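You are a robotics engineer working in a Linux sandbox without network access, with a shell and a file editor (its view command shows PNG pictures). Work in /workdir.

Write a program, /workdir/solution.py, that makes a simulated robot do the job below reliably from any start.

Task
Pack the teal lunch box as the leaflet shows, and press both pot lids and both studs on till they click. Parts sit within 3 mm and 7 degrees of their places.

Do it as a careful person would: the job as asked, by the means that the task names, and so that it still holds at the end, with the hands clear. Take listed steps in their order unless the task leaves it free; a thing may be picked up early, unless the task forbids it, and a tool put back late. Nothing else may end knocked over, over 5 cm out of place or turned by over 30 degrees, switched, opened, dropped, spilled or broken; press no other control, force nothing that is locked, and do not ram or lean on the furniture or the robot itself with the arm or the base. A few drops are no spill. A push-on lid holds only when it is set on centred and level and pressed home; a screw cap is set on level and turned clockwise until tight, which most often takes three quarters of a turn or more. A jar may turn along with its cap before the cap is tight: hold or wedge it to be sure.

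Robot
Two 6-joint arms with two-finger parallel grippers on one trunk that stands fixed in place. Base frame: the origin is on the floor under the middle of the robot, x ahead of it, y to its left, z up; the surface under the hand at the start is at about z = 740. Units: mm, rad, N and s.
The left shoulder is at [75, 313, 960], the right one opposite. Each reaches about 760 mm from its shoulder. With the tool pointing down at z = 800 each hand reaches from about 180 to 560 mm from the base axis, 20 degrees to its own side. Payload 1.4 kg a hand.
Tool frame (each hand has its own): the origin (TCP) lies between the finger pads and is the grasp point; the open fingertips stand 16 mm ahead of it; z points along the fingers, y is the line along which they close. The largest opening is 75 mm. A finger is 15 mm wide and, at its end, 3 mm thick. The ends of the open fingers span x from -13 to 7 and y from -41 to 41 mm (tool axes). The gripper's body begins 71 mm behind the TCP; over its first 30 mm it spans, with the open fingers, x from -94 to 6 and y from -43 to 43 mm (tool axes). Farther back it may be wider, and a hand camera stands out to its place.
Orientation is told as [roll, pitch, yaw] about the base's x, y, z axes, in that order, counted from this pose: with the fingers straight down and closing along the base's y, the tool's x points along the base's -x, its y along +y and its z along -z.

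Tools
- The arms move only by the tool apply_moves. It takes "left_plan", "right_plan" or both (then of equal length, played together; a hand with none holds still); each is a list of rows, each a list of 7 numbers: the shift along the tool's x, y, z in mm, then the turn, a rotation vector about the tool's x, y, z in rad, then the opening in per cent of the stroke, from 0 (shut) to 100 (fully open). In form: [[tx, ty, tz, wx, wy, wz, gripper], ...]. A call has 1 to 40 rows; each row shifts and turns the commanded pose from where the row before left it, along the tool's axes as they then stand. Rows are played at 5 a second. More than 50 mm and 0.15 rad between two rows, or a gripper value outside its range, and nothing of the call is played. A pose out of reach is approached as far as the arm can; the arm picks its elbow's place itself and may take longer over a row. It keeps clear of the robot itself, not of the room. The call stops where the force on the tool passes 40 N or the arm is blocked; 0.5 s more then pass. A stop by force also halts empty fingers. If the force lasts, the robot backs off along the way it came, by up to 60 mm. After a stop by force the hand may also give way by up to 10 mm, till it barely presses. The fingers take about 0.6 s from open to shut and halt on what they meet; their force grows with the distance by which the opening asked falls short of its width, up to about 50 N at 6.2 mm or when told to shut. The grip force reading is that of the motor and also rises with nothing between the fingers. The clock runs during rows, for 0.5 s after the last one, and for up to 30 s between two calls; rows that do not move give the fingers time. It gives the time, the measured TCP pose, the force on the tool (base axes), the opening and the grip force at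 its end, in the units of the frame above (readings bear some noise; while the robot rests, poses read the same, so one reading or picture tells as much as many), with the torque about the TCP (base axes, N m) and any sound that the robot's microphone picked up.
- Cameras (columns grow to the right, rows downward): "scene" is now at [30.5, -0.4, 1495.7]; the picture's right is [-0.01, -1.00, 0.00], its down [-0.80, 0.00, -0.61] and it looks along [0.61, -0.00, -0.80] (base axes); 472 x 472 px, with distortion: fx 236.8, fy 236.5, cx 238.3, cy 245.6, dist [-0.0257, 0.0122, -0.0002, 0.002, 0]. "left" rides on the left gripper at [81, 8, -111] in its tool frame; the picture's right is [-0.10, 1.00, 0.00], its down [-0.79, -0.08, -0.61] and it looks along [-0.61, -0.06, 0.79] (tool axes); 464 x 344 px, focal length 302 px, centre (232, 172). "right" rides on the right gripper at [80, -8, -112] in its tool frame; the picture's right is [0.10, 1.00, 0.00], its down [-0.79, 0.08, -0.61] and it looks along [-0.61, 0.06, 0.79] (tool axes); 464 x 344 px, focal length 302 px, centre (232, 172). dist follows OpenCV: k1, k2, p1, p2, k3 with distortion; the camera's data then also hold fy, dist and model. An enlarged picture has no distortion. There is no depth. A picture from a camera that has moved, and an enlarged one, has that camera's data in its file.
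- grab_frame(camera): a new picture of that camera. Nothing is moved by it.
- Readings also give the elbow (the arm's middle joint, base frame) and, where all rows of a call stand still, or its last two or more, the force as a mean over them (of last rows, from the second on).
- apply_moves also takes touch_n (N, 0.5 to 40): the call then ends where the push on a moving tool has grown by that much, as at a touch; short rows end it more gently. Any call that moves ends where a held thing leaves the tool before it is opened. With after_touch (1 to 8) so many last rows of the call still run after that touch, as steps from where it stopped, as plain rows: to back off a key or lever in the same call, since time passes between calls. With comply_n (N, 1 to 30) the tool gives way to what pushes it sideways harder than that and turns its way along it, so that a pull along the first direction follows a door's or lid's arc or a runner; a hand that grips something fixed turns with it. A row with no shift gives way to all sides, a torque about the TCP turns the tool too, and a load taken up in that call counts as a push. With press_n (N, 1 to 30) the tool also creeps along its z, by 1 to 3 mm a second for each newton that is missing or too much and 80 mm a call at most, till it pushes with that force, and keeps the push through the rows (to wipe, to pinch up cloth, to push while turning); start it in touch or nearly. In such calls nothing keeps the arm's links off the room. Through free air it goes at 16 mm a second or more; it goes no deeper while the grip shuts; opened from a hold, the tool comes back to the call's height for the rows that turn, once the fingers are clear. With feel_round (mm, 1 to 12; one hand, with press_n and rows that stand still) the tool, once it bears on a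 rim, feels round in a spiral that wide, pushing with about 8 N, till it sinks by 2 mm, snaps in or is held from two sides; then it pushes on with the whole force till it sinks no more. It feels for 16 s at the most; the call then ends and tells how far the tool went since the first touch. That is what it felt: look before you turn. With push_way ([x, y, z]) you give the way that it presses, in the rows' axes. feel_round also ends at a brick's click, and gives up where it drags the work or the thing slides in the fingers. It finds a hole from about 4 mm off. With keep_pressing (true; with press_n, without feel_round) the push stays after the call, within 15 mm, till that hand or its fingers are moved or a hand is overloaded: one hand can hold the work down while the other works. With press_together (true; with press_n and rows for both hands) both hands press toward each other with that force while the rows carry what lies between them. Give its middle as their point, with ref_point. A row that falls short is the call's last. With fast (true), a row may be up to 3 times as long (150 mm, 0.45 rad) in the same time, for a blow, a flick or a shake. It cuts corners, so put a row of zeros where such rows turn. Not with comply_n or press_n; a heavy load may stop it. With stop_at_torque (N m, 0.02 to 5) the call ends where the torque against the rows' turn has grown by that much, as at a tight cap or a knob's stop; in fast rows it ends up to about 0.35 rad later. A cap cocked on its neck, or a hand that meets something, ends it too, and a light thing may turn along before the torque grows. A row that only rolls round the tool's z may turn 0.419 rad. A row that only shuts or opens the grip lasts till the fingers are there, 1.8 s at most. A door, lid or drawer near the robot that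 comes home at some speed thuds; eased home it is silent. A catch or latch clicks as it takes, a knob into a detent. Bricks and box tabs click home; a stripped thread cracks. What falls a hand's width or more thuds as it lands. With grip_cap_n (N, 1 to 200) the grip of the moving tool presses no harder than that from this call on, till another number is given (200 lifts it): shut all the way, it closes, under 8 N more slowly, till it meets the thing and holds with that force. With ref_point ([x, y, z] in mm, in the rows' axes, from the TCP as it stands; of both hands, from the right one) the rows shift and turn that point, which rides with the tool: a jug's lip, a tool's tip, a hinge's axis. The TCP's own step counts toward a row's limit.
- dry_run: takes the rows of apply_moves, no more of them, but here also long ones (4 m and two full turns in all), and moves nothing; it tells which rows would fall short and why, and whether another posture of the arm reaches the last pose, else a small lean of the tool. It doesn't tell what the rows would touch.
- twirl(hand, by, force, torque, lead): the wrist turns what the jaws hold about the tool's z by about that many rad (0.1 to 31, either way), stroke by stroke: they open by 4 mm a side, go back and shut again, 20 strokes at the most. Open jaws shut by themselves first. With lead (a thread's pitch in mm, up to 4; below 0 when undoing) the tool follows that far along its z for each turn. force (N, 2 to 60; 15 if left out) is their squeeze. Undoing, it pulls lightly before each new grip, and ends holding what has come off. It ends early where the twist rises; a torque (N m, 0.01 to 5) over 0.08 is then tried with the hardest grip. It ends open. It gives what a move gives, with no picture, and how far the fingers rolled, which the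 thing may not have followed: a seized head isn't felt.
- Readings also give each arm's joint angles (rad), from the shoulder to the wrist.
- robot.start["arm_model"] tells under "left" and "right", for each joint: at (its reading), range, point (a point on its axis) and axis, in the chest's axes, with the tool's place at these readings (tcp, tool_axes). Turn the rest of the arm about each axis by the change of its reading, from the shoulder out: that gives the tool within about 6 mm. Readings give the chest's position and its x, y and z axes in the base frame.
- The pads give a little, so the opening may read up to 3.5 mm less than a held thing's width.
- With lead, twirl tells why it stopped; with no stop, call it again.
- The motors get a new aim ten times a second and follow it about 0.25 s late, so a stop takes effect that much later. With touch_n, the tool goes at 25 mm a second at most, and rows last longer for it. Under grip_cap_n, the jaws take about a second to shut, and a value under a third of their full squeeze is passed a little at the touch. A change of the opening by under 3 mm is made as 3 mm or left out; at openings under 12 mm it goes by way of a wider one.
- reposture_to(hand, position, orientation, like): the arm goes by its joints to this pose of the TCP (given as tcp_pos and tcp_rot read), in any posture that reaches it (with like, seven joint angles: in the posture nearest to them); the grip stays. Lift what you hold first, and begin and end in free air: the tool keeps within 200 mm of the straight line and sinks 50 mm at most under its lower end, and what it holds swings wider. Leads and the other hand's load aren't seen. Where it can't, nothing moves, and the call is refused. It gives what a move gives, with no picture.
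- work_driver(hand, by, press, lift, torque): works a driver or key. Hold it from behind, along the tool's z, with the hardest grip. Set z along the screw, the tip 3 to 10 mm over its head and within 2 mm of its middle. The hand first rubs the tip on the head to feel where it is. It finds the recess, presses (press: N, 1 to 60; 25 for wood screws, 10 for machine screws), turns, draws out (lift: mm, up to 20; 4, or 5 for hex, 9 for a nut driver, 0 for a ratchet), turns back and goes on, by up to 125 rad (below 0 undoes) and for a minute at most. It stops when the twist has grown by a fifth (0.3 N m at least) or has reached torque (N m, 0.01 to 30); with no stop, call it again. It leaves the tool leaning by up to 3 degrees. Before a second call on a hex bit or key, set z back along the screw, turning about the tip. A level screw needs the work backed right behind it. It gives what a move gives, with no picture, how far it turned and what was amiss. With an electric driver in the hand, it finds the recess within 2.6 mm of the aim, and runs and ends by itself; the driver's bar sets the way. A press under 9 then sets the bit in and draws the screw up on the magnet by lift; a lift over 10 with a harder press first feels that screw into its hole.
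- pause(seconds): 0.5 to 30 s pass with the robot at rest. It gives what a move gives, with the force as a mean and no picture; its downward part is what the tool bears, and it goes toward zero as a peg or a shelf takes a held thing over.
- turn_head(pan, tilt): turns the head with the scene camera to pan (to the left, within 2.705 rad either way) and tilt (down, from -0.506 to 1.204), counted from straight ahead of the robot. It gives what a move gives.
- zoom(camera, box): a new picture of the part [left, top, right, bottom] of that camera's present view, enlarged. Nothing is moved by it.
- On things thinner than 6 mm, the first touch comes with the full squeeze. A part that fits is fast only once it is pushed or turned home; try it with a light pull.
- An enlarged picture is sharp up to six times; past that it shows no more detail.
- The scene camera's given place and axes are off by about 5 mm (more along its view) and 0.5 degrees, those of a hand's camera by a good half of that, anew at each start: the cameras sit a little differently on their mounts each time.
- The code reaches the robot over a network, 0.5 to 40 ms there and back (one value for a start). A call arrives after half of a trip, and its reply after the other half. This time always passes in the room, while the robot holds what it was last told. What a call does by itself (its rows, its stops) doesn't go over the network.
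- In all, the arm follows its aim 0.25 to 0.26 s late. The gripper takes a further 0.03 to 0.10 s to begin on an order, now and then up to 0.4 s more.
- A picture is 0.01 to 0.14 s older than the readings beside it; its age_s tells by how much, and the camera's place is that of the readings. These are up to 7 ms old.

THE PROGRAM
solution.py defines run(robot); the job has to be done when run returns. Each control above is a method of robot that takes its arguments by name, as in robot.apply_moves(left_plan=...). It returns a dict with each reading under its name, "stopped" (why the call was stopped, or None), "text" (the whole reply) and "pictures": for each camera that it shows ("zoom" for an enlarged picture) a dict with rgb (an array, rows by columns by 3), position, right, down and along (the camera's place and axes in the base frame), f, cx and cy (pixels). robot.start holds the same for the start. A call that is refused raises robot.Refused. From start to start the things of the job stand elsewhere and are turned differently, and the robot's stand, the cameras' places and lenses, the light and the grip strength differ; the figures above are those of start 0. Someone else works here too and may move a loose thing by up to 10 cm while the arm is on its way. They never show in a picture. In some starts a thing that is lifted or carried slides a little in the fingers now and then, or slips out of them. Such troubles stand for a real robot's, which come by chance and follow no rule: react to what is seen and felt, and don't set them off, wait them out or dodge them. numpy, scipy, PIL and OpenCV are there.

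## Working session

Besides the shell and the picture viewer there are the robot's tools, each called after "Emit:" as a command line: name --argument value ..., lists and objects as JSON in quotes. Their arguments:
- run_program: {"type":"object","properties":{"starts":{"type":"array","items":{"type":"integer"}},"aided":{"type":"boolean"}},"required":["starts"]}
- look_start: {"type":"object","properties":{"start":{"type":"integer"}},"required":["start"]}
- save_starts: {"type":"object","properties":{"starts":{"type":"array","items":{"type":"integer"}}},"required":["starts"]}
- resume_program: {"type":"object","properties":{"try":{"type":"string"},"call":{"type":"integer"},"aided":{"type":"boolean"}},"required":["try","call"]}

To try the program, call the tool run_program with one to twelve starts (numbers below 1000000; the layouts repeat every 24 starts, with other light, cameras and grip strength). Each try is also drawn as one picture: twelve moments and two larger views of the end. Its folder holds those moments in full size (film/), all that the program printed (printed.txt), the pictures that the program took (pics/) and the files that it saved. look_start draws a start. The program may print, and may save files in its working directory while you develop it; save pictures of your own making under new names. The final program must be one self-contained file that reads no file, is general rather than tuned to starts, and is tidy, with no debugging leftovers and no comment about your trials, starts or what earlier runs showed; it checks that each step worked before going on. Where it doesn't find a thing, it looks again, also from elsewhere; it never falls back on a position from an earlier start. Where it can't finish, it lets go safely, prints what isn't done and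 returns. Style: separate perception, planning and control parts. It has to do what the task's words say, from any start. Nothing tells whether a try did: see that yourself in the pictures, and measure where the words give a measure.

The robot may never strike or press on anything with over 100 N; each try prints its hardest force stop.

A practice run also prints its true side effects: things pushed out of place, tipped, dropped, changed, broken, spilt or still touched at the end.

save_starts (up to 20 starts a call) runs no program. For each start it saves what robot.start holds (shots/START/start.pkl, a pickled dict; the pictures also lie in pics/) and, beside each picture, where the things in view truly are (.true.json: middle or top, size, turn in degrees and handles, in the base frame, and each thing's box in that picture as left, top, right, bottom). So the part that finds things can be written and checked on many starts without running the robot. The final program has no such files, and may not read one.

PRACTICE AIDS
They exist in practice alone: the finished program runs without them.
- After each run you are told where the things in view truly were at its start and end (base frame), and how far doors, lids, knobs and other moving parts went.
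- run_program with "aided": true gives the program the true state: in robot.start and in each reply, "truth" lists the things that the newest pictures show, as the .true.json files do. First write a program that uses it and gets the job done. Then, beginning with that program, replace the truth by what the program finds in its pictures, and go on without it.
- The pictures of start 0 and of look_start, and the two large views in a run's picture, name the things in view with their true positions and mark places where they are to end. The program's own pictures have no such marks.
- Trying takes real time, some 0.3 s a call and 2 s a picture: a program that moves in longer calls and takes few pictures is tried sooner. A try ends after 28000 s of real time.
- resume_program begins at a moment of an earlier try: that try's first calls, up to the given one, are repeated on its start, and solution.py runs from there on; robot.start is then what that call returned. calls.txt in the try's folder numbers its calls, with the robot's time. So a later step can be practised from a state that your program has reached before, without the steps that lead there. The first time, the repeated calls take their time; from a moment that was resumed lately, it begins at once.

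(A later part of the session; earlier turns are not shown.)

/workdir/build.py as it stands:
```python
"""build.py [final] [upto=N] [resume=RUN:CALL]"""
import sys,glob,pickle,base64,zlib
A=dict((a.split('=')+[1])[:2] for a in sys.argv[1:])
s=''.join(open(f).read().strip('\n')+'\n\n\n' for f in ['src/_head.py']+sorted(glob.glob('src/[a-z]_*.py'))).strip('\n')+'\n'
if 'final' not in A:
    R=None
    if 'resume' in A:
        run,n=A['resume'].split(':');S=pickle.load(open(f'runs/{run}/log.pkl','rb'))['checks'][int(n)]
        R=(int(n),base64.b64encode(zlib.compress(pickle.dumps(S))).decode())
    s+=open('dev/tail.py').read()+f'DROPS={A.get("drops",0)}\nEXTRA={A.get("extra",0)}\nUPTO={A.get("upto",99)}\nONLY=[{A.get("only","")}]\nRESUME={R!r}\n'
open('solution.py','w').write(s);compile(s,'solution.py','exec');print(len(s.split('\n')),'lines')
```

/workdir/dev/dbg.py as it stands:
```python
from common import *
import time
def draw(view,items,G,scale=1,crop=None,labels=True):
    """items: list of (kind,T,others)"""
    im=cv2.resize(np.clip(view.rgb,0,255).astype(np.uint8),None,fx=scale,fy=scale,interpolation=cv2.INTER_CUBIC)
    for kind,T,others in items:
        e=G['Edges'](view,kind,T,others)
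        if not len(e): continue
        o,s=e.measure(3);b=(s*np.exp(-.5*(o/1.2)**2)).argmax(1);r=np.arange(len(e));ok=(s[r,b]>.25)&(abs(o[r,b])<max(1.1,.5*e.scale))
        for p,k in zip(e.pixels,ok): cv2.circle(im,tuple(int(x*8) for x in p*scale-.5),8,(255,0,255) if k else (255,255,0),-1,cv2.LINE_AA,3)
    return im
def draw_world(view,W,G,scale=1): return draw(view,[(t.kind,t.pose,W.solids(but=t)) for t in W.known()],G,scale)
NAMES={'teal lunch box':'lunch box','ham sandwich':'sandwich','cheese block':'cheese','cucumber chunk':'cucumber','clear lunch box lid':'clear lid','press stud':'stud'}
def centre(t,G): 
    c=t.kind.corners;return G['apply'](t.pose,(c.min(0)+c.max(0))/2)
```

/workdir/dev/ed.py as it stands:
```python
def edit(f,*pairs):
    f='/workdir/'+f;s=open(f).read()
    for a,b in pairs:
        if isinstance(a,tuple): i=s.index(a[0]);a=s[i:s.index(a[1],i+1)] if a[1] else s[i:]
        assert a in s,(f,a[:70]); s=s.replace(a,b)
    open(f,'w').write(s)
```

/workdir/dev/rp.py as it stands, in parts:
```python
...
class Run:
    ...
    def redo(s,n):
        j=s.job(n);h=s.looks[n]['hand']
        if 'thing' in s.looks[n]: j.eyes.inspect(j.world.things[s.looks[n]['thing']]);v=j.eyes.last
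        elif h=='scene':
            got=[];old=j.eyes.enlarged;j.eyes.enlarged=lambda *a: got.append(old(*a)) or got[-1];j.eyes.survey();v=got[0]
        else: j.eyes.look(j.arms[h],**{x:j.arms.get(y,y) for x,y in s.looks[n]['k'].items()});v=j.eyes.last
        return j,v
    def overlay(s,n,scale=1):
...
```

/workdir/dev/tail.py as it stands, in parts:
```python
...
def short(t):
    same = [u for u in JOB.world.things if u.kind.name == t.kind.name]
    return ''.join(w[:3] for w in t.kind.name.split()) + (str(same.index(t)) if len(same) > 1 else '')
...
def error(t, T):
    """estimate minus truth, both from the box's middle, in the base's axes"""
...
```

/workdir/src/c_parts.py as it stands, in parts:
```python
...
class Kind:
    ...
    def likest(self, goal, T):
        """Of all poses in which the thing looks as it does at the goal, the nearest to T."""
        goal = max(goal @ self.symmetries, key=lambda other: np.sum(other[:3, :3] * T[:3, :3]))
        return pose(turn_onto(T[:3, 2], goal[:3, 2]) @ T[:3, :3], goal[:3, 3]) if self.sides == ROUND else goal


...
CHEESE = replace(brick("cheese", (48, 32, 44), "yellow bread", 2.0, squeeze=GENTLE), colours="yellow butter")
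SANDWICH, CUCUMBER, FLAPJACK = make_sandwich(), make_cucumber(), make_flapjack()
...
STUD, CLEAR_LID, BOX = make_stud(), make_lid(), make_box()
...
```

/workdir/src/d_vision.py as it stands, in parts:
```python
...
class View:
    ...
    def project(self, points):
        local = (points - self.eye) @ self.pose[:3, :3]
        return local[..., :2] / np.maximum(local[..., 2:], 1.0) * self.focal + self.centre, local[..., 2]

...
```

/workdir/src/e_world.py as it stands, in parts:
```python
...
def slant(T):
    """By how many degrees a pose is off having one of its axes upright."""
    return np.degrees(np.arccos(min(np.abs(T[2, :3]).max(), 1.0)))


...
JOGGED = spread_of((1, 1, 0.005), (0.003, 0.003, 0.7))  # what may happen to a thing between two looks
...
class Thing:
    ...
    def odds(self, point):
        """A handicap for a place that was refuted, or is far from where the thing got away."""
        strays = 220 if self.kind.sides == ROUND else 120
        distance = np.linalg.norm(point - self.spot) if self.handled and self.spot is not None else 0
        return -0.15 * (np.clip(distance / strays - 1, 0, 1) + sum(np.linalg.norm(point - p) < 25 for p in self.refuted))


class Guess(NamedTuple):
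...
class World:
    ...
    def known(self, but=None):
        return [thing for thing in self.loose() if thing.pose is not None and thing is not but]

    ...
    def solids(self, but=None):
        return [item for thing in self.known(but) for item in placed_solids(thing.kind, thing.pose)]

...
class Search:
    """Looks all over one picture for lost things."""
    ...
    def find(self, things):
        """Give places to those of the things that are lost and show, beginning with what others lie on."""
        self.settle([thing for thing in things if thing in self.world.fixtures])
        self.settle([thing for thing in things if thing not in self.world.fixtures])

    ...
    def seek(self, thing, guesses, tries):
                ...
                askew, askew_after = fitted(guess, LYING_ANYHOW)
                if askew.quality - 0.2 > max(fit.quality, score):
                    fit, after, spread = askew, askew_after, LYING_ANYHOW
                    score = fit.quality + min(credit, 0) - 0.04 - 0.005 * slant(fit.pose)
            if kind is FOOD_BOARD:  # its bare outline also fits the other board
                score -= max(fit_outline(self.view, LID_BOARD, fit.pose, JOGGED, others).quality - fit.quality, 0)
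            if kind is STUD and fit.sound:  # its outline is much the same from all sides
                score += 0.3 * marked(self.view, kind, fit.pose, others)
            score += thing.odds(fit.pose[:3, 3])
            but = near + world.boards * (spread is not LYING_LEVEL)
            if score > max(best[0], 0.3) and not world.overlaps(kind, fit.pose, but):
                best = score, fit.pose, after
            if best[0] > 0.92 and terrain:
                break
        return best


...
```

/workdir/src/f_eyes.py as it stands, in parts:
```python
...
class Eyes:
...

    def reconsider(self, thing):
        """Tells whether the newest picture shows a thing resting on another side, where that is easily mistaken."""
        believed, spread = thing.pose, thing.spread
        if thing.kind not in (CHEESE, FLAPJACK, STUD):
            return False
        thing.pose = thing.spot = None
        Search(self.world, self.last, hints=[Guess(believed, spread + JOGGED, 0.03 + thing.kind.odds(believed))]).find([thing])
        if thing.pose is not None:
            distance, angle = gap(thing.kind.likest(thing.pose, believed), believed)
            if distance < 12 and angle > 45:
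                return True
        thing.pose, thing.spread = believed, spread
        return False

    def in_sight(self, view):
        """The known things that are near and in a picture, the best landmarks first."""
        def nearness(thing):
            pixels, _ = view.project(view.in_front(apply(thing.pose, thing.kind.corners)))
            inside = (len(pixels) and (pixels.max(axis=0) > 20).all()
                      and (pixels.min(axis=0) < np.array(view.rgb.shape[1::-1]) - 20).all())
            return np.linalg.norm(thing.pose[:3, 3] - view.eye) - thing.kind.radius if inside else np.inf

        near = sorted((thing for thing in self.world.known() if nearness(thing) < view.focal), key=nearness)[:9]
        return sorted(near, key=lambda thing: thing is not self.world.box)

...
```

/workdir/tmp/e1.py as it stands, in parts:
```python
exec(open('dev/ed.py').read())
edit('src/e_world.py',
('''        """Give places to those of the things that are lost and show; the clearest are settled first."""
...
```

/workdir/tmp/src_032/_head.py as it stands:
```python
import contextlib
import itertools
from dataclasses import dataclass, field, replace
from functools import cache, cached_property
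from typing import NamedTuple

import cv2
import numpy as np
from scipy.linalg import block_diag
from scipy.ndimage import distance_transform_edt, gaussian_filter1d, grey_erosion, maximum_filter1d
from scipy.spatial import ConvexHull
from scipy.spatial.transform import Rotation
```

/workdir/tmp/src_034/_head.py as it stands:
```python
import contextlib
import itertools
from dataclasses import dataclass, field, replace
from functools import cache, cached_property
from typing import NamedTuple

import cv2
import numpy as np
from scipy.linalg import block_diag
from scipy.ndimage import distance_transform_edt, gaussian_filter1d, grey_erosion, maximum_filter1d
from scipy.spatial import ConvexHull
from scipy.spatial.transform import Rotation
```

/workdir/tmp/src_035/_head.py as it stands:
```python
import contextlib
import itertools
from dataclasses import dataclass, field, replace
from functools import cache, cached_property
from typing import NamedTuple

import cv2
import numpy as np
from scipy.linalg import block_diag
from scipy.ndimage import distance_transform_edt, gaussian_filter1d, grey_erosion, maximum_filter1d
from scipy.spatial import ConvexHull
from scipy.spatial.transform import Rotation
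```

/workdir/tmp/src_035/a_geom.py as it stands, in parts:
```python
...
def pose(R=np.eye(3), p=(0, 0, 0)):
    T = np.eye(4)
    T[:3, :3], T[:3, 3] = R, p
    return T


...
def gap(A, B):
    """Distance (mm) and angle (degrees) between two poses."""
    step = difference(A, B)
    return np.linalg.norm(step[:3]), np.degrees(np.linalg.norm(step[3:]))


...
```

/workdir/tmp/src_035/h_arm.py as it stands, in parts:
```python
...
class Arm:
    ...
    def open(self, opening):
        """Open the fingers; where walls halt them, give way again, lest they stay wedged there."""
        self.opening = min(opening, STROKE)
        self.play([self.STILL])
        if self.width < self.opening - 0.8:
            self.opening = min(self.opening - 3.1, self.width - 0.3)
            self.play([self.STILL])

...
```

```bash
cd /workdir/dev; export OMP_NUM_THREADS=1; python3 - <<'E'
from rp import *
ims=[]
R=Run('037_start114');ims.append(R.overlay(36,2))
R=Run('037_start115');ims.append(R.overlay(36,2))
ims=[i[100:600,100:860] for i in ims]
def crop(run,n,K):
    R=Run(run);j,v=R.redo(n);W=j.world;t=[t for t in W.things if t.kind is K][0];p=v.project(t.pose[:3,3])[0].astype(int)*4
    im=draw(v,[(t.kind,t.pose,W.solids(but=t)) for t in W.known()],globals(),4);y=max(p[1]-180,0);return im[y:y+360,p[0]-380:p[0]+380]
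a=np.vstack([ims[0],crop('037_start114',27,SANDWICH)]);b=np.vstack([ims[1],crop('037_start115',27,CHEESE)])
cv2.imwrite('../tmp/a.png',cv2.resize(np.hstack([a,b]),None,fx=.8,fy=.8,interpolation=cv2.INTER_AREA)[:,:,::-1])
E
```

```text
(no output)
```

View /workdir/tmp/a.png

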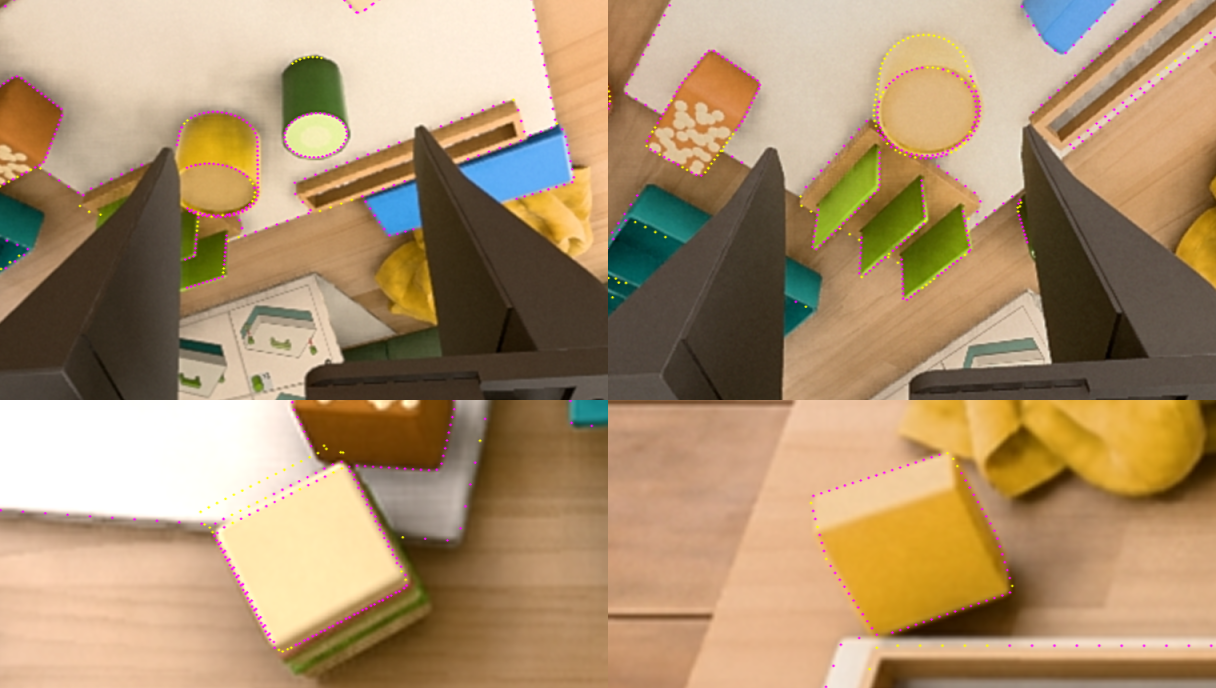

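```bash
cd /workdir; python3 - <<'E'
exec(open('dev/ed.py').read())
edit('src/e_world.py',
 ('''            score += thing.odds(fit.pose[:3, 3])
''','''            if not thing.handled:  # it leans on a board's edge at the most
                score -= 0.012 * max(slant(fit.pose) - 24, 0)
            score += thing.odds(fit.pose[:3, 3])
'''))
edit('src/f_eyes.py',
 (('    def reconsider(','    def in_sight('),'''    def reconsider(self, thing):
        """Tells whether the newest picture shows a thing leaning otherwise than believed, or on another side."""
        believed, spread, spot = thing.pose, thing.spread, thing.spot
        if not (thing.kind.soft or thing.kind is STUD):
            return False
        thing.pose = thing.spot = None
        hint = Guess(believed, spread + JOGGED, 0.03 + thing.kind.odds(believed))
        Search(self.world, self.last, hints=[hint]).find([thing])
        if thing.pose is not None:
            distance, angle = gap(thing.kind.likest(thing.pose, believed), believed)
            if distance < 15 and angle > 10:
                return True
        thing.pose, thing.spread, thing.doubtful = believed, spread, False
        return False

'''))
E
sed -i 's/believed, spread, spot = thing.pose, thing.spread, thing.spot/believed, spread = thing.pose, thing.spread/' src/f_eyes.py
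cat > dev/rc.py <<'E'
"""rc.py RUN.. : redo reconsider at each take of soft things"""
from rp import *
import time
for run in sys.argv[1:]:
    try: R=Run(run)
    except Exception as e: print(run,e);continue
    txt=open(R.dir+'/trace.txt').read();out=[];tt=[]
    for nm,n in re.findall(r'take (san\d|che|fla|cuc).*\n  look#(\d+)',txt):
        n=int(n)
        try: j,v=R.redo(n)
        except Exception as e: continue
        t=[t for t in j.world.things if short(t)==nm][0]
        if t not in j.eyes.fits or not j.eyes.fits[t].sound: continue
        q=j.eyes.fits[t].quality;e0=error(t,t.pose);s0=slant(t.pose);t0=time.process_time();r=j.eyes.reconsider(t);tt.append(time.process_time()-t0)
        if r: out.append(f'{nm}#{n} q{q:.2f} {s0:.0f}{e0} -> {slant(t.pose):.0f}{error(t,t.pose)}')
    print(run,len(tt),'max %.1fs'%max(tt+[0]),' | '.join(out),flush=True)
E
ls runs | tr '\n' ' ' | sed 's/_start/:/g' | cut -c300-1800; cat tmp/A.txt tmp/B.txt | tr '\n' ' '
```

```text
023:6 023:7 024:0 024:11 024:2 024:4 025:25 025:27 025:32 025:33 026:48 026:49 026:50 026:51 026:52 026:53 026:54 026:55 026:56 026:57 026:58 026:59 027:12 027:13 027:14 027:15 028:15 029:16 029:17 029:18 029:19 031:18 032:19 032:20 032:21 032:22 033:12 033:13 033:15 033:20 034:60 034:63 034:64 034:71 035:72 035:77 035:80 035:81 036:100 036:101 036:102 036:103 036:104 036:105 036:106 036:107 036:96 036:97 036:98 036:99 037:108 037:109 037:110 037:111 037:112 037:113 037:114 037:115 037:72 037:80 
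023_start10 023_start29 023_start6 023_start7 024_start0 024_start11 024_start2 024_start4 027_start12 027_start13 027_start14 027_start15 034_start64 034_start71 034_start60 029_start18 032_start22 
```

```bash
cd /workdir/dev; export OMP_NUM_THREADS=1; (python3 rc.py 023_start{10,29,6,7} 024_start{0,11,2,4} 025_start{25,27,32,33} 035_start{72,77} > ../tmp/o1.txt 2>&1 &  python3 rc.py 027_start{12,13,14,15} 029_start{16,17,18} 032_start{19,21,22} 034_start{60,63,64,71} 035_start{80,81} > ../tmp/o2.txt 2>&1; wait); cat ../tmp/o1.txt ../tmp/o2.txt | cut -c1-330
```

```text
023_start10 7 max 3.3s 
023_start29 6 max 3.1s 
023_start6 7 max 1.5s 
023_start7 6 max 1.5s 
024_start0 6 max 5.9s 
024_start11 7 max 1.0s 
024_start2 6 max 1.6s 
024_start4 7 max 1.6s 
025_start25 12 max 1.5s che#289 q0.58 1 ERR[2.6 0.8 2.1] tilt 1/0 -> 0 ERR[3.9 2.8 0.1] tilt 0/0
025_start27 10 max 3.5s 
025_start32 11 max 1.9s 
025_start33 10 max 14.2s 
035_start72 4 max 0.5s 
035_start77 5 max 1.7s 
027_start12 5 max 3.2s 
027_start13 5 max 2.0s 
027_start14 7 max 3.1s 
027_start15 6 max 2.1s 
029_start16 5 max 1.6s 
029_start17 7 max 3.8s 
029_start18 4 max 2.8s 
032_start19 8 max 2.0s che#206 q0.60 0 -> 17 | che#208 q0.51 17 -> 20
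032_start21 6 max 1.4s 
032_start22 5 max 2.4s 
034_start60 8 max 4.3s 
034_start63 17 max 4.0s san0#241 q0.54 17 ERR[3.1 4.7 4. ] tilt 17/0 -> 0 ERR[ 0.5 -0.1  0.7] tilt 0/0 | san0#268 q0.49 1 ERR[ 0.2  1.3 -2.9] tilt 1/0 -> 13 ERR[-1.  -0.7 -0.9] tilt 13/0
034_start64 8 max 3.9s 
034_start71 5 max 2.4s 
035_start80 9 max 2.0s 
035_start81 8 max 3.3s 
```

```bash
cd /workdir; python3 build.py; cp -r src tmp/src_038
```

```text
2831 lines
```

Emit:
run_program --starts '[77,80,114,115]' --aided true

```text
start 77: the program ran to its end; ended at 695 s after 562 calls; force stops 0; side effects: none; picture: runs/038_start77/film.png
truly, at the start (base frame, mm): teal lunch box middle [504.0, 16.0, 765.0], turned -93.0 degrees; ice pack middle [686.0, 464.0, 749.0], turned 120.0 degrees; divider middle [546.0, 215.0, 775.0], turned -90.0 degrees; divider middle [581.0, 215.0, 775.0], turned -90.0 degrees; divider middle [616.0, 215.0, 775.0], turned -90.0 degrees; ham sandwich middle [428.0, 459.0, 773.0], turned -73.0 degrees; ham sandwich middle [383.0, 338.0, 768.0], turned 99.0 degrees; cheese block middle [343.0, 226.0, 762.0], turned -141.0 degrees; flapjack middle [458.0, 207.0, 771.0], turned -90.0 degrees; cucumber chunk middle [665.0, 282.0, 766.0], turned -115.0 degrees; red pot middle [542.0, 375.0, 771.0], turned -90.0 degrees; yellow pot middle [542.0, 293.0, 771.0], turned -90.0 degrees; clear lunch box lid middle [566.0, -303.0, 778.0], turned -90.0 degrees; red pot lid middle [452.0, -188.0, 756.0], turned -90.0 degrees; yellow pot lid middle [362.0, -55.0, 746.0], turned 87.0 degrees; press stud middle [358.0, -330.0, 750.0], turned -25.0 degrees
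truly, at the end (base frame, mm): teal lunch box middle [504.0, 17.0, 765.0], turned -93.0 degrees; ice pack middle [506.0, 49.0, 769.0], turned -3.0 degrees; divider middle [508.0, 91.0, 769.0], turned -93.0 degrees; divider middle [528.0, 6.0, 769.0], turned -94.0 degrees; divider middle [480.0, 9.0, 769.0], turned -93.0 degrees; ham sandwich middle [544.0, 89.0, 767.0], turned -93.0 degrees; ham sandwich middle [471.0, 91.0, 767.0], turned 87.0 degrees; cheese block middle [456.0, 9.0, 766.0], turned -93.0 degrees; flapjack middle [552.0, 4.0, 765.0], turned -93.0 degrees; cucumber chunk middle [505.0, 7.0, 766.0], turned 81.0 degrees; red pot middle [465.0, -56.0, 765.0], turned 126.0 degrees; yellow pot middle [535.0, -59.0, 765.0], turned -58.0 degrees; clear lunch box lid middle [504.0, 16.0, 802.0], turned -93.0 degrees; red pot lid middle [465.0, -56.0, 783.0], turned 104.0 degrees; yellow pot lid middle [535.0, -59.0, 783.0], turned -32.0 degrees; press stud middle [497.0, -105.0, 788.0], turned -64.0 degrees

start 80: the program ran to its end; ended at 664 s after 478 calls; force stops 0; side effects: none; picture: runs/038_start80/film.png
truly, at the start (base frame, mm): teal lunch box middle [462.0, 63.0, 765.0], turned -88.0 degrees; ice pack middle [505.0, 509.0, 775.0], turned -98.0 degrees; divider middle [496.0, 265.0, 775.0], turned -90.0 degrees; divider middle [531.0, 265.0, 775.0], turned -90.0 degrees; divider middle [566.0, 265.0, 775.0], turned -90.0 degrees; ham sandwich middle [186.0, 314.0, 763.0], turned -107.0 degrees; ham sandwich middle [391.0, 433.0, 773.0], turned 174.0 degrees; cheese block middle [323.0, 180.0, 762.0], turned 92.0 degrees; flapjack middle [408.0, 257.0, 771.0], turned -90.0 degrees; cucumber chunk middle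 [660.0, 329.0, 762.0], turned -10.0 degrees; red pot middle [346.0, 561.0, 761.0], turned -76.0 degrees; yellow pot middle [492.0, 343.0, 771.0], turned -90.0 degrees; clear lunch box lid middle [516.0, -253.0, 778.0], turned -90.0 degrees; red pot lid middle [402.0, -138.0, 756.0], turned -90.0 degrees; yellow pot lid middle [402.0, -218.0, 756.0], turned -90.0 degrees; press stud middle [332.0, -335.0, 750.0], turned -158.0 degrees
truly, at the end (base frame, mm): teal lunch box middle [463.0, 67.0, 765.0], turned -88.0 degrees; ice pack middle [462.0, 100.0, 769.0], turned -178.0 degrees; divider middle [460.0, 142.0, 769.0], turned -88.0 degrees; divider middle [487.0, 59.0, 769.0], turned -88.0 degrees; divider middle [440.0, 57.0, 769.0], turned -88.0 degrees; ham sandwich middle [424.0, 140.0, 767.0], turned -179.0 degrees; ham sandwich middle [498.0, 143.0, 767.0], turned 1.0 degrees; cheese block middle [415.0, 57.0, 766.0], turned 92.0 degrees; flapjack middle [511.0, 60.0, 765.0], turned -88.0 degrees; cucumber chunk middle [463.0, 58.0, 766.0], turned -19.0 degrees; red pot middle [431.0, -8.0, 765.0], turned -141.0 degrees; yellow pot middle [500.0, -6.0, 765.0], turned 98.0 degrees; clear lunch box lid middle [463.0, 67.0, 802.0], turned -88.0 degrees; red pot lid middle [431.0, -8.0, 783.0], turned 109.0 degrees; yellow pot lid middle [500.0, -6.0, 783.0], turned -57.0 degrees; press stud middle [466.0, -55.0, 788.0], turned -118.0 degrees

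start 114: the program ran to its end; ended at 929 s after 711 calls; force stops 0; side effects: none; picture: runs/038_start114/film.png
truly, at the start (base frame, mm): teal lunch box middle [490.0, 12.0, 765.0], turned -84.0 degrees; ice pack middle [701.0, 411.0, 750.0], turned 84.0 degrees; divider middle [560.0, 220.0, 775.0], turned -94.0 degrees; divider middle [595.0, 218.0, 775.0], turned -94.0 degrees; divider middle [630.0, 215.0, 775.0], turned -94.0 degrees; ham sandwich middle [480.0, 443.0, 773.0], turned 98.0 degrees; ham sandwich middle [403.0, 228.0, 769.0], turned 121.0 degrees; cheese block middle [705.0, 50.0, 762.0], turned -176.0 degrees; flapjack middle [472.0, 219.0, 771.0], turned -94.0 degrees; cucumber chunk middle [556.0, 371.0, 772.0], turned -133.0 degrees; red pot middle [359.0, 409.0, 761.0], turned -61.0 degrees; yellow pot middle [562.0, 299.0, 771.0], turned -94.0 degrees; clear lunch box lid middle [566.0, -303.0, 778.0], turned -90.0 degrees; red pot lid middle [452.0, -188.0, 756.0], turned -90.0 degrees; yellow pot lid middle [311.0, -206.0, 746.0], turned -172.0 degrees; press stud middle [370.0, -378.0, 750.0], turned -101.0 degrees
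truly, at the end (base frame, mm): teal lunch box middle [490.0, 13.0, 765.0], turned -84.0 degrees; ice pack middle [486.0, 45.0, 769.0], turned -174.0 degrees; divider middle [483.0, 87.0, 769.0], turned -84.0 degrees; divider middle [515.0, 7.0, 769.0], turned -84.0 degrees; divider middle [468.0, 2.0, 769.0], turned -84.0 degrees; ham sandwich middle [519.0, 92.0, 767.0], turned 6.0 degrees; ham sandwich middle [445.0, 84.0, 767.0], turned 96.0 degrees; cheese block middle [444.0, 0.0, 766.0], turned -85.0 degrees; flapjack middle [538.0, 10.0, 765.0], turned -84.0 degrees; cucumber chunk middle [492.0, 4.0, 766.0], turned -87.0 degrees; red pot middle [463.0, -64.0, 765.0], turned -48.0 degrees; yellow pot middle [534.0, -57.0, 765.0], turned -60.0 degrees; clear lunch box lid middle [490.0, 14.0, 802.0], turned -84.0 degrees; red pot lid middle [463.0, -64.0, 783.0], turned 41.0 degrees; yellow pot lid middle [534.0, -57.0, 783.0], turned 134.0 degrees; press stud middle [478.0, 135.0, 788.0], turned -173.0 degrees
Trying again: the left arm was stopped: stopped in row 3 (left hand): the held thing left the tool; the commanded pose is now the measured one
Trying again: the lunch box is not where it was

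start 115: the program ran to its end; ended at 710 s after 573 calls; force stops 0; side effects: none; picture: runs/038_start115/film.png
truly, at the start (base frame, mm): teal lunch box middle [474.0, 4.0, 765.0], turned -90.0 degrees; ice pack middle [503.0, 421.0, 775.0], turned 95.0 degrees; divider middle [496.0, 215.0, 775.0], turned -90.0 degrees; divider middle [531.0, 215.0, 775.0], turned -90.0 degrees; divider middle [566.0, 215.0, 775.0], turned -90.0 degrees; ham sandwich middle [389.0, 496.0, 770.0], turned -38.0 degrees; ham sandwich middle [305.0, 250.0, 763.0], turned -112.0 degrees; cheese block middle [622.0, 457.0, 766.0], turned -64.0 degrees; flapjack middle [408.0, 207.0, 771.0], turned -90.0 degrees; cucumber chunk middle [622.0, 270.0, 762.0], turned 82.0 degrees; red pot middle [338.0, 150.0, 761.0], turned -23.0 degrees; yellow pot middle [492.0, 293.0, 771.0], turned -90.0 degrees; clear lunch box lid middle [516.0, -303.0, 778.0], turned -90.0 degrees; red pot lid middle [402.0, -188.0, 756.0], turned -90.0 degrees; yellow pot lid middle [237.0, -298.0, 746.0], turned -120.0 degrees; press stud middle [255.0, -221.0, 750.0], turned 139.0 degrees
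truly, at the end (base frame, mm): teal lunch box middle [474.0, 8.0, 765.0], turned -91.0 degrees; ice pack middle [475.0, 39.0, 769.0], turned -1.0 degrees; divider middle [475.0, 82.0, 769.0], turned -91.0 degrees; divider middle [498.0, -2.0, 769.0], turned -90.0 degrees; divider middle [450.0, -1.0, 769.0], turned -91.0 degrees; ham sandwich middle [439.0, 83.0, 767.0], turned 179.0 degrees; ham sandwich middle [512.0, 83.0, 767.0], turned -91.0 degrees; cheese block middle [428.0, -2.0, 766.0], turned -91.0 degrees; flapjack middle [523.0, -1.0, 765.0], turned -90.0 degrees; cucumber chunk middle [475.0, -2.0, 766.0], turned 82.0 degrees; red pot middle [439.0, -67.0, 765.0], turned 93.0 degrees; yellow pot middle [508.0, -67.0, 765.0], turned 168.0 degrees; clear lunch box lid middle [474.0, 8.0, 802.0], turned -91.0 degrees; red pot lid middle [439.0, -67.0, 783.0], turned -152.0 degrees; yellow pot lid middle [508.0, -67.0, 783.0], turned 90.0 degrees; press stud middle [475.0, 130.0, 788.0], turned 122.0 degrees
```

```bash
cd /workdir; ls runs/038_start114 runs/038_start114/film | tr '\n' ' '; echo; dev/sum.sh 038_start114 038_start77 | sed 's/{search[^}]*}//g; s/{SCOUT[^}]*}//g' | cut -c1-2300
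```

```text
runs/038_start114: calls.txt film film.png log.pkl pics printed.txt solution.py trace.txt  runs/038_start114/film: 00_0s.png 01_54s.png 02_78s.png 03_115s.png 04_146s.png 05_215s.png 06_274s.png 07_393s.png 08_496s.png 09_688s.png 10_805s.png 11_929s.png 
#### 038_start114
  ## 0 divider @36: l w60 L21 ok(-0.6,0.7) ## 1 divider @68: l w60 L28 ok(-0.7,1.0) ## 2 divider @96: l w60 L35 ok(0.1,0.1) ## 3 ice pack @124:  ## 3 ice pack @143:  ## 3 ice pack @161: l w50 L30 VIA {stopover [300. -45. 747.] HANDOVER w15 cost10.5} ## 3 ice pack @190: X X ok(0.7,-0.4) ## 4 sandwich @218: l w52 L15  ## 4 sandwich @239: l w52 L15  ok(-1.1,0.6) ## 5 sandwich @260: l w52 L21   ## 5 sandwich @264: l w52 L15  ok(-1.1,-1.1) ## 6 cheese @286: l w48 L53 s-14/34  slid#296[0.4,-3.4,-2.8,5.5,1.6,-4.6] {TROUBLE the left arm was stopped: stopped in row 3 (left hand): the held thing left the tool; the commanded pose is now the measured one}  {RECOVERED che [467.   0. 768.] 0 ERR[ 15.3  -0.1 -22.8] tilt 0/65} ## 6 cheese @311: l w32 L52 VIA  ## 6 cheese @313: l w32 L60 VIA   ## 6 cheese @317: l w32 L28 VIA  ## 6 cheese @335: r w48 L7  ## 6 cheese @369: r w48 L22  ok(-0.8,0.7) ## 7 cucumber @395: l w35 L22  OFF(-1.2,2.6) ## 7 cucumber @427: r w35 L23  ok(0.1,1.2) ## 8 flapjack @449: l w48 L30  ok(-0.9,-0.4) ## 9 red pot @482: l w52 L22 ok(-0.3,0.0) ## 10 yellow pot @509: l w52 L30 slid#523[1.5,0.2,1.9,0.1,4.9,-0.1] ok(0.0,1.3) ## 11 red pot lid @534: r w58 L0 snapF11 ok(-0.2,0.1) ## 12 yellow pot lid @562: r w58 L15 snapF13 ok(0.1,-0.2) ## review: | fla [-1.  -0.3] | cuc [0.1 1.5] | san0 [-1. -1.] | san1 [-1.1  0.7] | che [-0.9  0.9] ## 13 clear lid @592: r w69 L23 ok(0.1,-0.3) ## 14 stud @624: r w20 L0 VIA  ## 14 stud @644: l w20 L0  snapF13 ok(-0.2,0.1) ## 15 stud @670: r w20 L38  {TROUBLE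 the lunch box is not where it was} {RECOVERED stu0 held} ## 15 stud @693: snapF17 ok(0.6,-0.1) {time 929.1 cpu 128}
#### 038_start77
  ## 0 divider @40: l w60 L12 ok(-0.6,0.4) ## 1 divider @66: l w60 L27 ok(-0.5,0.7) ## 2 divider @92: l w60 L29 ok(-0.3,0.0) ## 3 ice pack @121: l w50 L53 s0/28 VIA slid#132[-1.3,0.0,8.3,-0.2,0.9,0.2] {stopover None HANDOVER w15 cost10.9} ## 3 ice pack @149: X X X X X X X insFAIL ok(-0.6,-0.0) ## 4 sandwich @200: l w52 L15  ok(-0.2,-0.7) ## 5 sandwich @236: l w52 L12  ok(1.0,-0.5) ## 6 cheese @265: l w48 L15  ok(1.0,0.3) ## 7 cucumber @289: l w35 L34 VIA  ## 7 cucumber @309: r w35 L22  ok(-0.3,1.2) ## 8 flapjack @331: l w48 L30  ok(-0.0,0.4) ## 9 red pot @354: l w52 L22 slid#366[2.5,0.0,-1.8,0.0,8.3,0.1] slid#370[0.0,-0.0,2.0,0.5,-5.2,-0.1] ok(-0.5,-0.3) ## 10 yellow pot @382: l w52 L38 ok(-0.7,-0.1) ## 11 red pot lid @405: r w58 L0 snapF17 ok(0.3,-0.0) ## 12 yellow pot lid @432: r w58 L22 snapF9 ok(0.4,0.2) ## review: | fla [0.1 0.3] | cuc [-0.2  1.3] | san0 [-0.  -0.7] | san1 [ 1.2 -0.4] | che [0.9 0.3] ## 13 clear lid @459: r w69 L30 ok(0.0,-0.4) ## 14 stud @486: r w20 L0 VIA  ## 14 stud @505: l w20 L0  snapF18 ok(-0.3,0.0) ## 15 stud @534: r w20 L0  snapF18 ok(-0.0,-0.0) {time 694.6 cpu 80}
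```

```bash
cd /workdir; cat src/_head.py src/h_arm.py; awk 'length>120{print FILENAME":"FNR": "length}' src/*.py; python3 -m pyflakes --version 2>&1 | head -1
```

```text
import contextlib
import itertools
from dataclasses import dataclass, field, replace
from functools import cache, cached_property
from typing import NamedTuple

import cv2
import numpy as np
from scipy.linalg import block_diag
from scipy.ndimage import distance_transform_edt, gaussian_filter1d, grey_erosion, maximum_filter1d
from scipy.spatial import ConvexHull
from scipy.spatial.transform import Rotation




# ----------------------------------------------------------------------------------------------
# Control: one arm
# ----------------------------------------------------------------------------------------------

class Trouble(Exception):
    """A step went otherwise than planned."""


class Arm:
    """Moves one tool to true poses."""

    STILL = np.zeros(6)

    def __init__(self, robot, hand):
        self.robot, self.hand, self.load, self.opening = robot, hand, None, STROKE
        self.clicked = self.dropped = False  # since the fingers were shut
        self.note(robot.start)
        self.aim, self.doubt = self.reading, 1.0  # the commanded pose, and its variance over that of the arm's lag
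        self.given_eye = inverse(self.reading) @ given_pose(robot.start["pictures"][hand])
        self.mount = ArmMount(hand, self.given_eye)
        side = 1 if hand == "left" else -1
        self.park = shift(190, 520 * side, 1020) @ spin(EZ, 35 * side) @ pose(DOWN)

    def note(self, reply):
        R = Rotation.from_euler("xyz", reply[self.hand + "_tcp_rot"]).as_matrix()
        self.reading, self.width = pose(R @ DOWN, reply[self.hand + "_tcp_pos"]), reply[self.hand + "_gripper_width"]
        self.force = reply[self.hand + "_ft_force"]
        self.clicked |= any(sound in str(reply.get("heard")) for sound in ("snap", "click"))
        self.dropped |= "left the tool" in str(reply.get("stopped"))

    @property
    def pose(self):
        return self.mount.tool(self.mount.kinematics.joints(self.reading))

    @property
    def gape(self):
        """How far the fingers are apart; the pads give a little on what they hold."""
        return self.width + (self.load is not None)

    def play(self, steps, free=False, **options):
        """Run steps of the tool at the present opening. In free air, the readings tell where the aim lies."""
        for first in range(0, len(steps), 40):
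            rows = [[*map(float, step), float(100 * self.opening / STROKE)] for step in steps[first:first + 40]]
            try:
                reply = self.robot.apply_moves(**{self.hand + "_plan": rows}, **options)
            except self.robot.Refused as refusal:
                raise Trouble(f"a move was refused: {refusal}") from refusal
            self.note(reply)
            for row in rows:
                self.aim = self.aim @ nudged(np.eye(4), np.array(row[:6]))
            if reply["stopped"] or gap(self.aim, self.reading)[0] > (15 if free else 70):
                self.aim, self.doubt = self.reading, 9.0
            elif free:
                gain = self.doubt / (self.doubt + 1)
                self.aim, self.doubt = between(self.aim, self.reading, gain), gain + 0.15
            if reply["stopped"] and not options:
                raise Trouble(f"the {self.hand} arm was stopped: {reply['stopped']}")
            if "out of reach" in reply["text"]:
                self.aim, self.doubt = self.reading, 9.0
                raise Trouble(f"the {self.hand} arm does not reach there")
        return reply

    def move(self, *stretches, stride=45.0, rest=0, free=True):
        """Pass through stretches of poses, each in even rows of at most stride mm."""
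        path = [self.aim]
        for stretch in stretches:
            poses = path[-1:] + [self.mount.reading(T) for T in stretch]
            lengths = [max(gap(A, B)[0] / stride, gap(A, B)[1] / 7.5) + 1e-6 for A, B in itertools.pairwise(poses)]
            run = np.r_[0, np.cumsum(lengths)]
            if run[-1] > 0.05 or stretch is stretches[-1]:
                marks = np.linspace(0, run[-1], 1 + int(np.ceil(run[-1])))[1:]
                for index in np.interp(marks, run, np.arange(len(poses))):
                    before = min(int(index), len(poses) - 2)
                    path.append(between(poses[before], poses[before + 1], index - before))
        steps = [difference(inverse(A) @ B, np.eye(4)) for A, B in itertools.pairwise(path)]
        return self.play(steps + [self.STILL] * rest, free)

    def lowest(self, T):
        """The points of the load, or else of the pads, that are lowest with the tool at T."""
        if self.load is None:
            return np.array([(x, y * self.gape, PINCH) for x in (-10, 10) for y in (-0.5, 0.5)])
        points = apply(self.load.grip, self.load.kind.corners)
        heights = apply(T, points)[:, 2]
        return points[heights < heights.min() + 4]

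    def lag(self, T):
        """Where the lowest points are, from where T has them."""
        points = self.lowest(T)
        return apply(self.pose, points) - apply(T, points)

    def miss(self, T, height_counts=0.5):
        return np.linalg.norm(self.lag(T) * (1, 1, height_counts), axis=1).max()

    def height(self, T):
        return self.lag(T)[:, 2].mean()

    def settle(self, T, tolerance, stride=25.0):
        """Go straight to a pose, and correct until the readings are within the tolerance."""
        for _ in range(4):
            if self.miss(T) < tolerance:
                break
            self.move([T], stride=stride)

    def hop(self, T, free=True):
        """Come down on a near pose from above: the joints stick on a short way, and after they have borne a push."""
        self.move([raised(T, 9)], [T], stride=8, free=free)

    def lower(self, T, level, entry):
        """Go down from a level over T, in short steps about the entry. Tells whether the load got well in."""
        while level > -1 and self.height(T) < level + (5.5 if self.force[2] > 3 else 9):
            step = min(11 if level < entry - 10 and self.height(T) < level + 3 else 4, level + 2)
            level -= step
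            self.move([raised(T, level)], stride=step / 1.9, free=False)
        return self.height(T) < max(3.5, 0.37 * entry)

    def open(self, opening):
        """Open the fingers; where walls halt them, give way again, lest they stay wedged there."""
        self.opening = min(opening, STROKE)
        self.play([self.STILL])
        if self.width < self.opening - 0.8:
            self.opening = min(self.opening - 3.1, self.width - 0.3)
            self.play([self.STILL])

    def shut(self, squeeze):
        self.opening, self.clicked, self.dropped = 0.0, False, False
        self.play([self.STILL], grip_cap_n=squeeze)
        self.play([self.STILL])

    def press(self, T):
        """Bear down below T, harder step by step, till something clicks; then ease off. Tells whether it clicked."""
        with contextlib.suppress(Trouble):  # a stop by force ends the push
            for depth in (*range(4, 24, 4), *range(26, 60, 6)):
                if not self.clicked and self.force[2] < 30:
                    self.move([raised(T, -depth)], stride=2 + depth // 24, free=False)
        self.move([raised(T, max(self.height(T), 0) + 0.5)], stride=8, free=False)
        return self.clicked
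src/a_geom.py:141: 121
src/c_parts.py:46: 123
src/c_parts.py:129: 122
src/c_parts.py:141: 124
src/d_vision.py:295: 121
src/e_world.py:153: 121
src/e_world.py:337: 123
src/e_world.py:390: 121
src/f_eyes.py:37: 121
src/g_plan.py:47: 121
src/g_plan.py:84: 121
src/g_plan.py:88: 122
src/g_plan.py:123: 123
src/g_plan.py:136: 122
src/g_plan.py:246: 121
src/g_plan.py:267: 121
src/g_plan.py:343: 121
python3.13: No module named pyflakes
```

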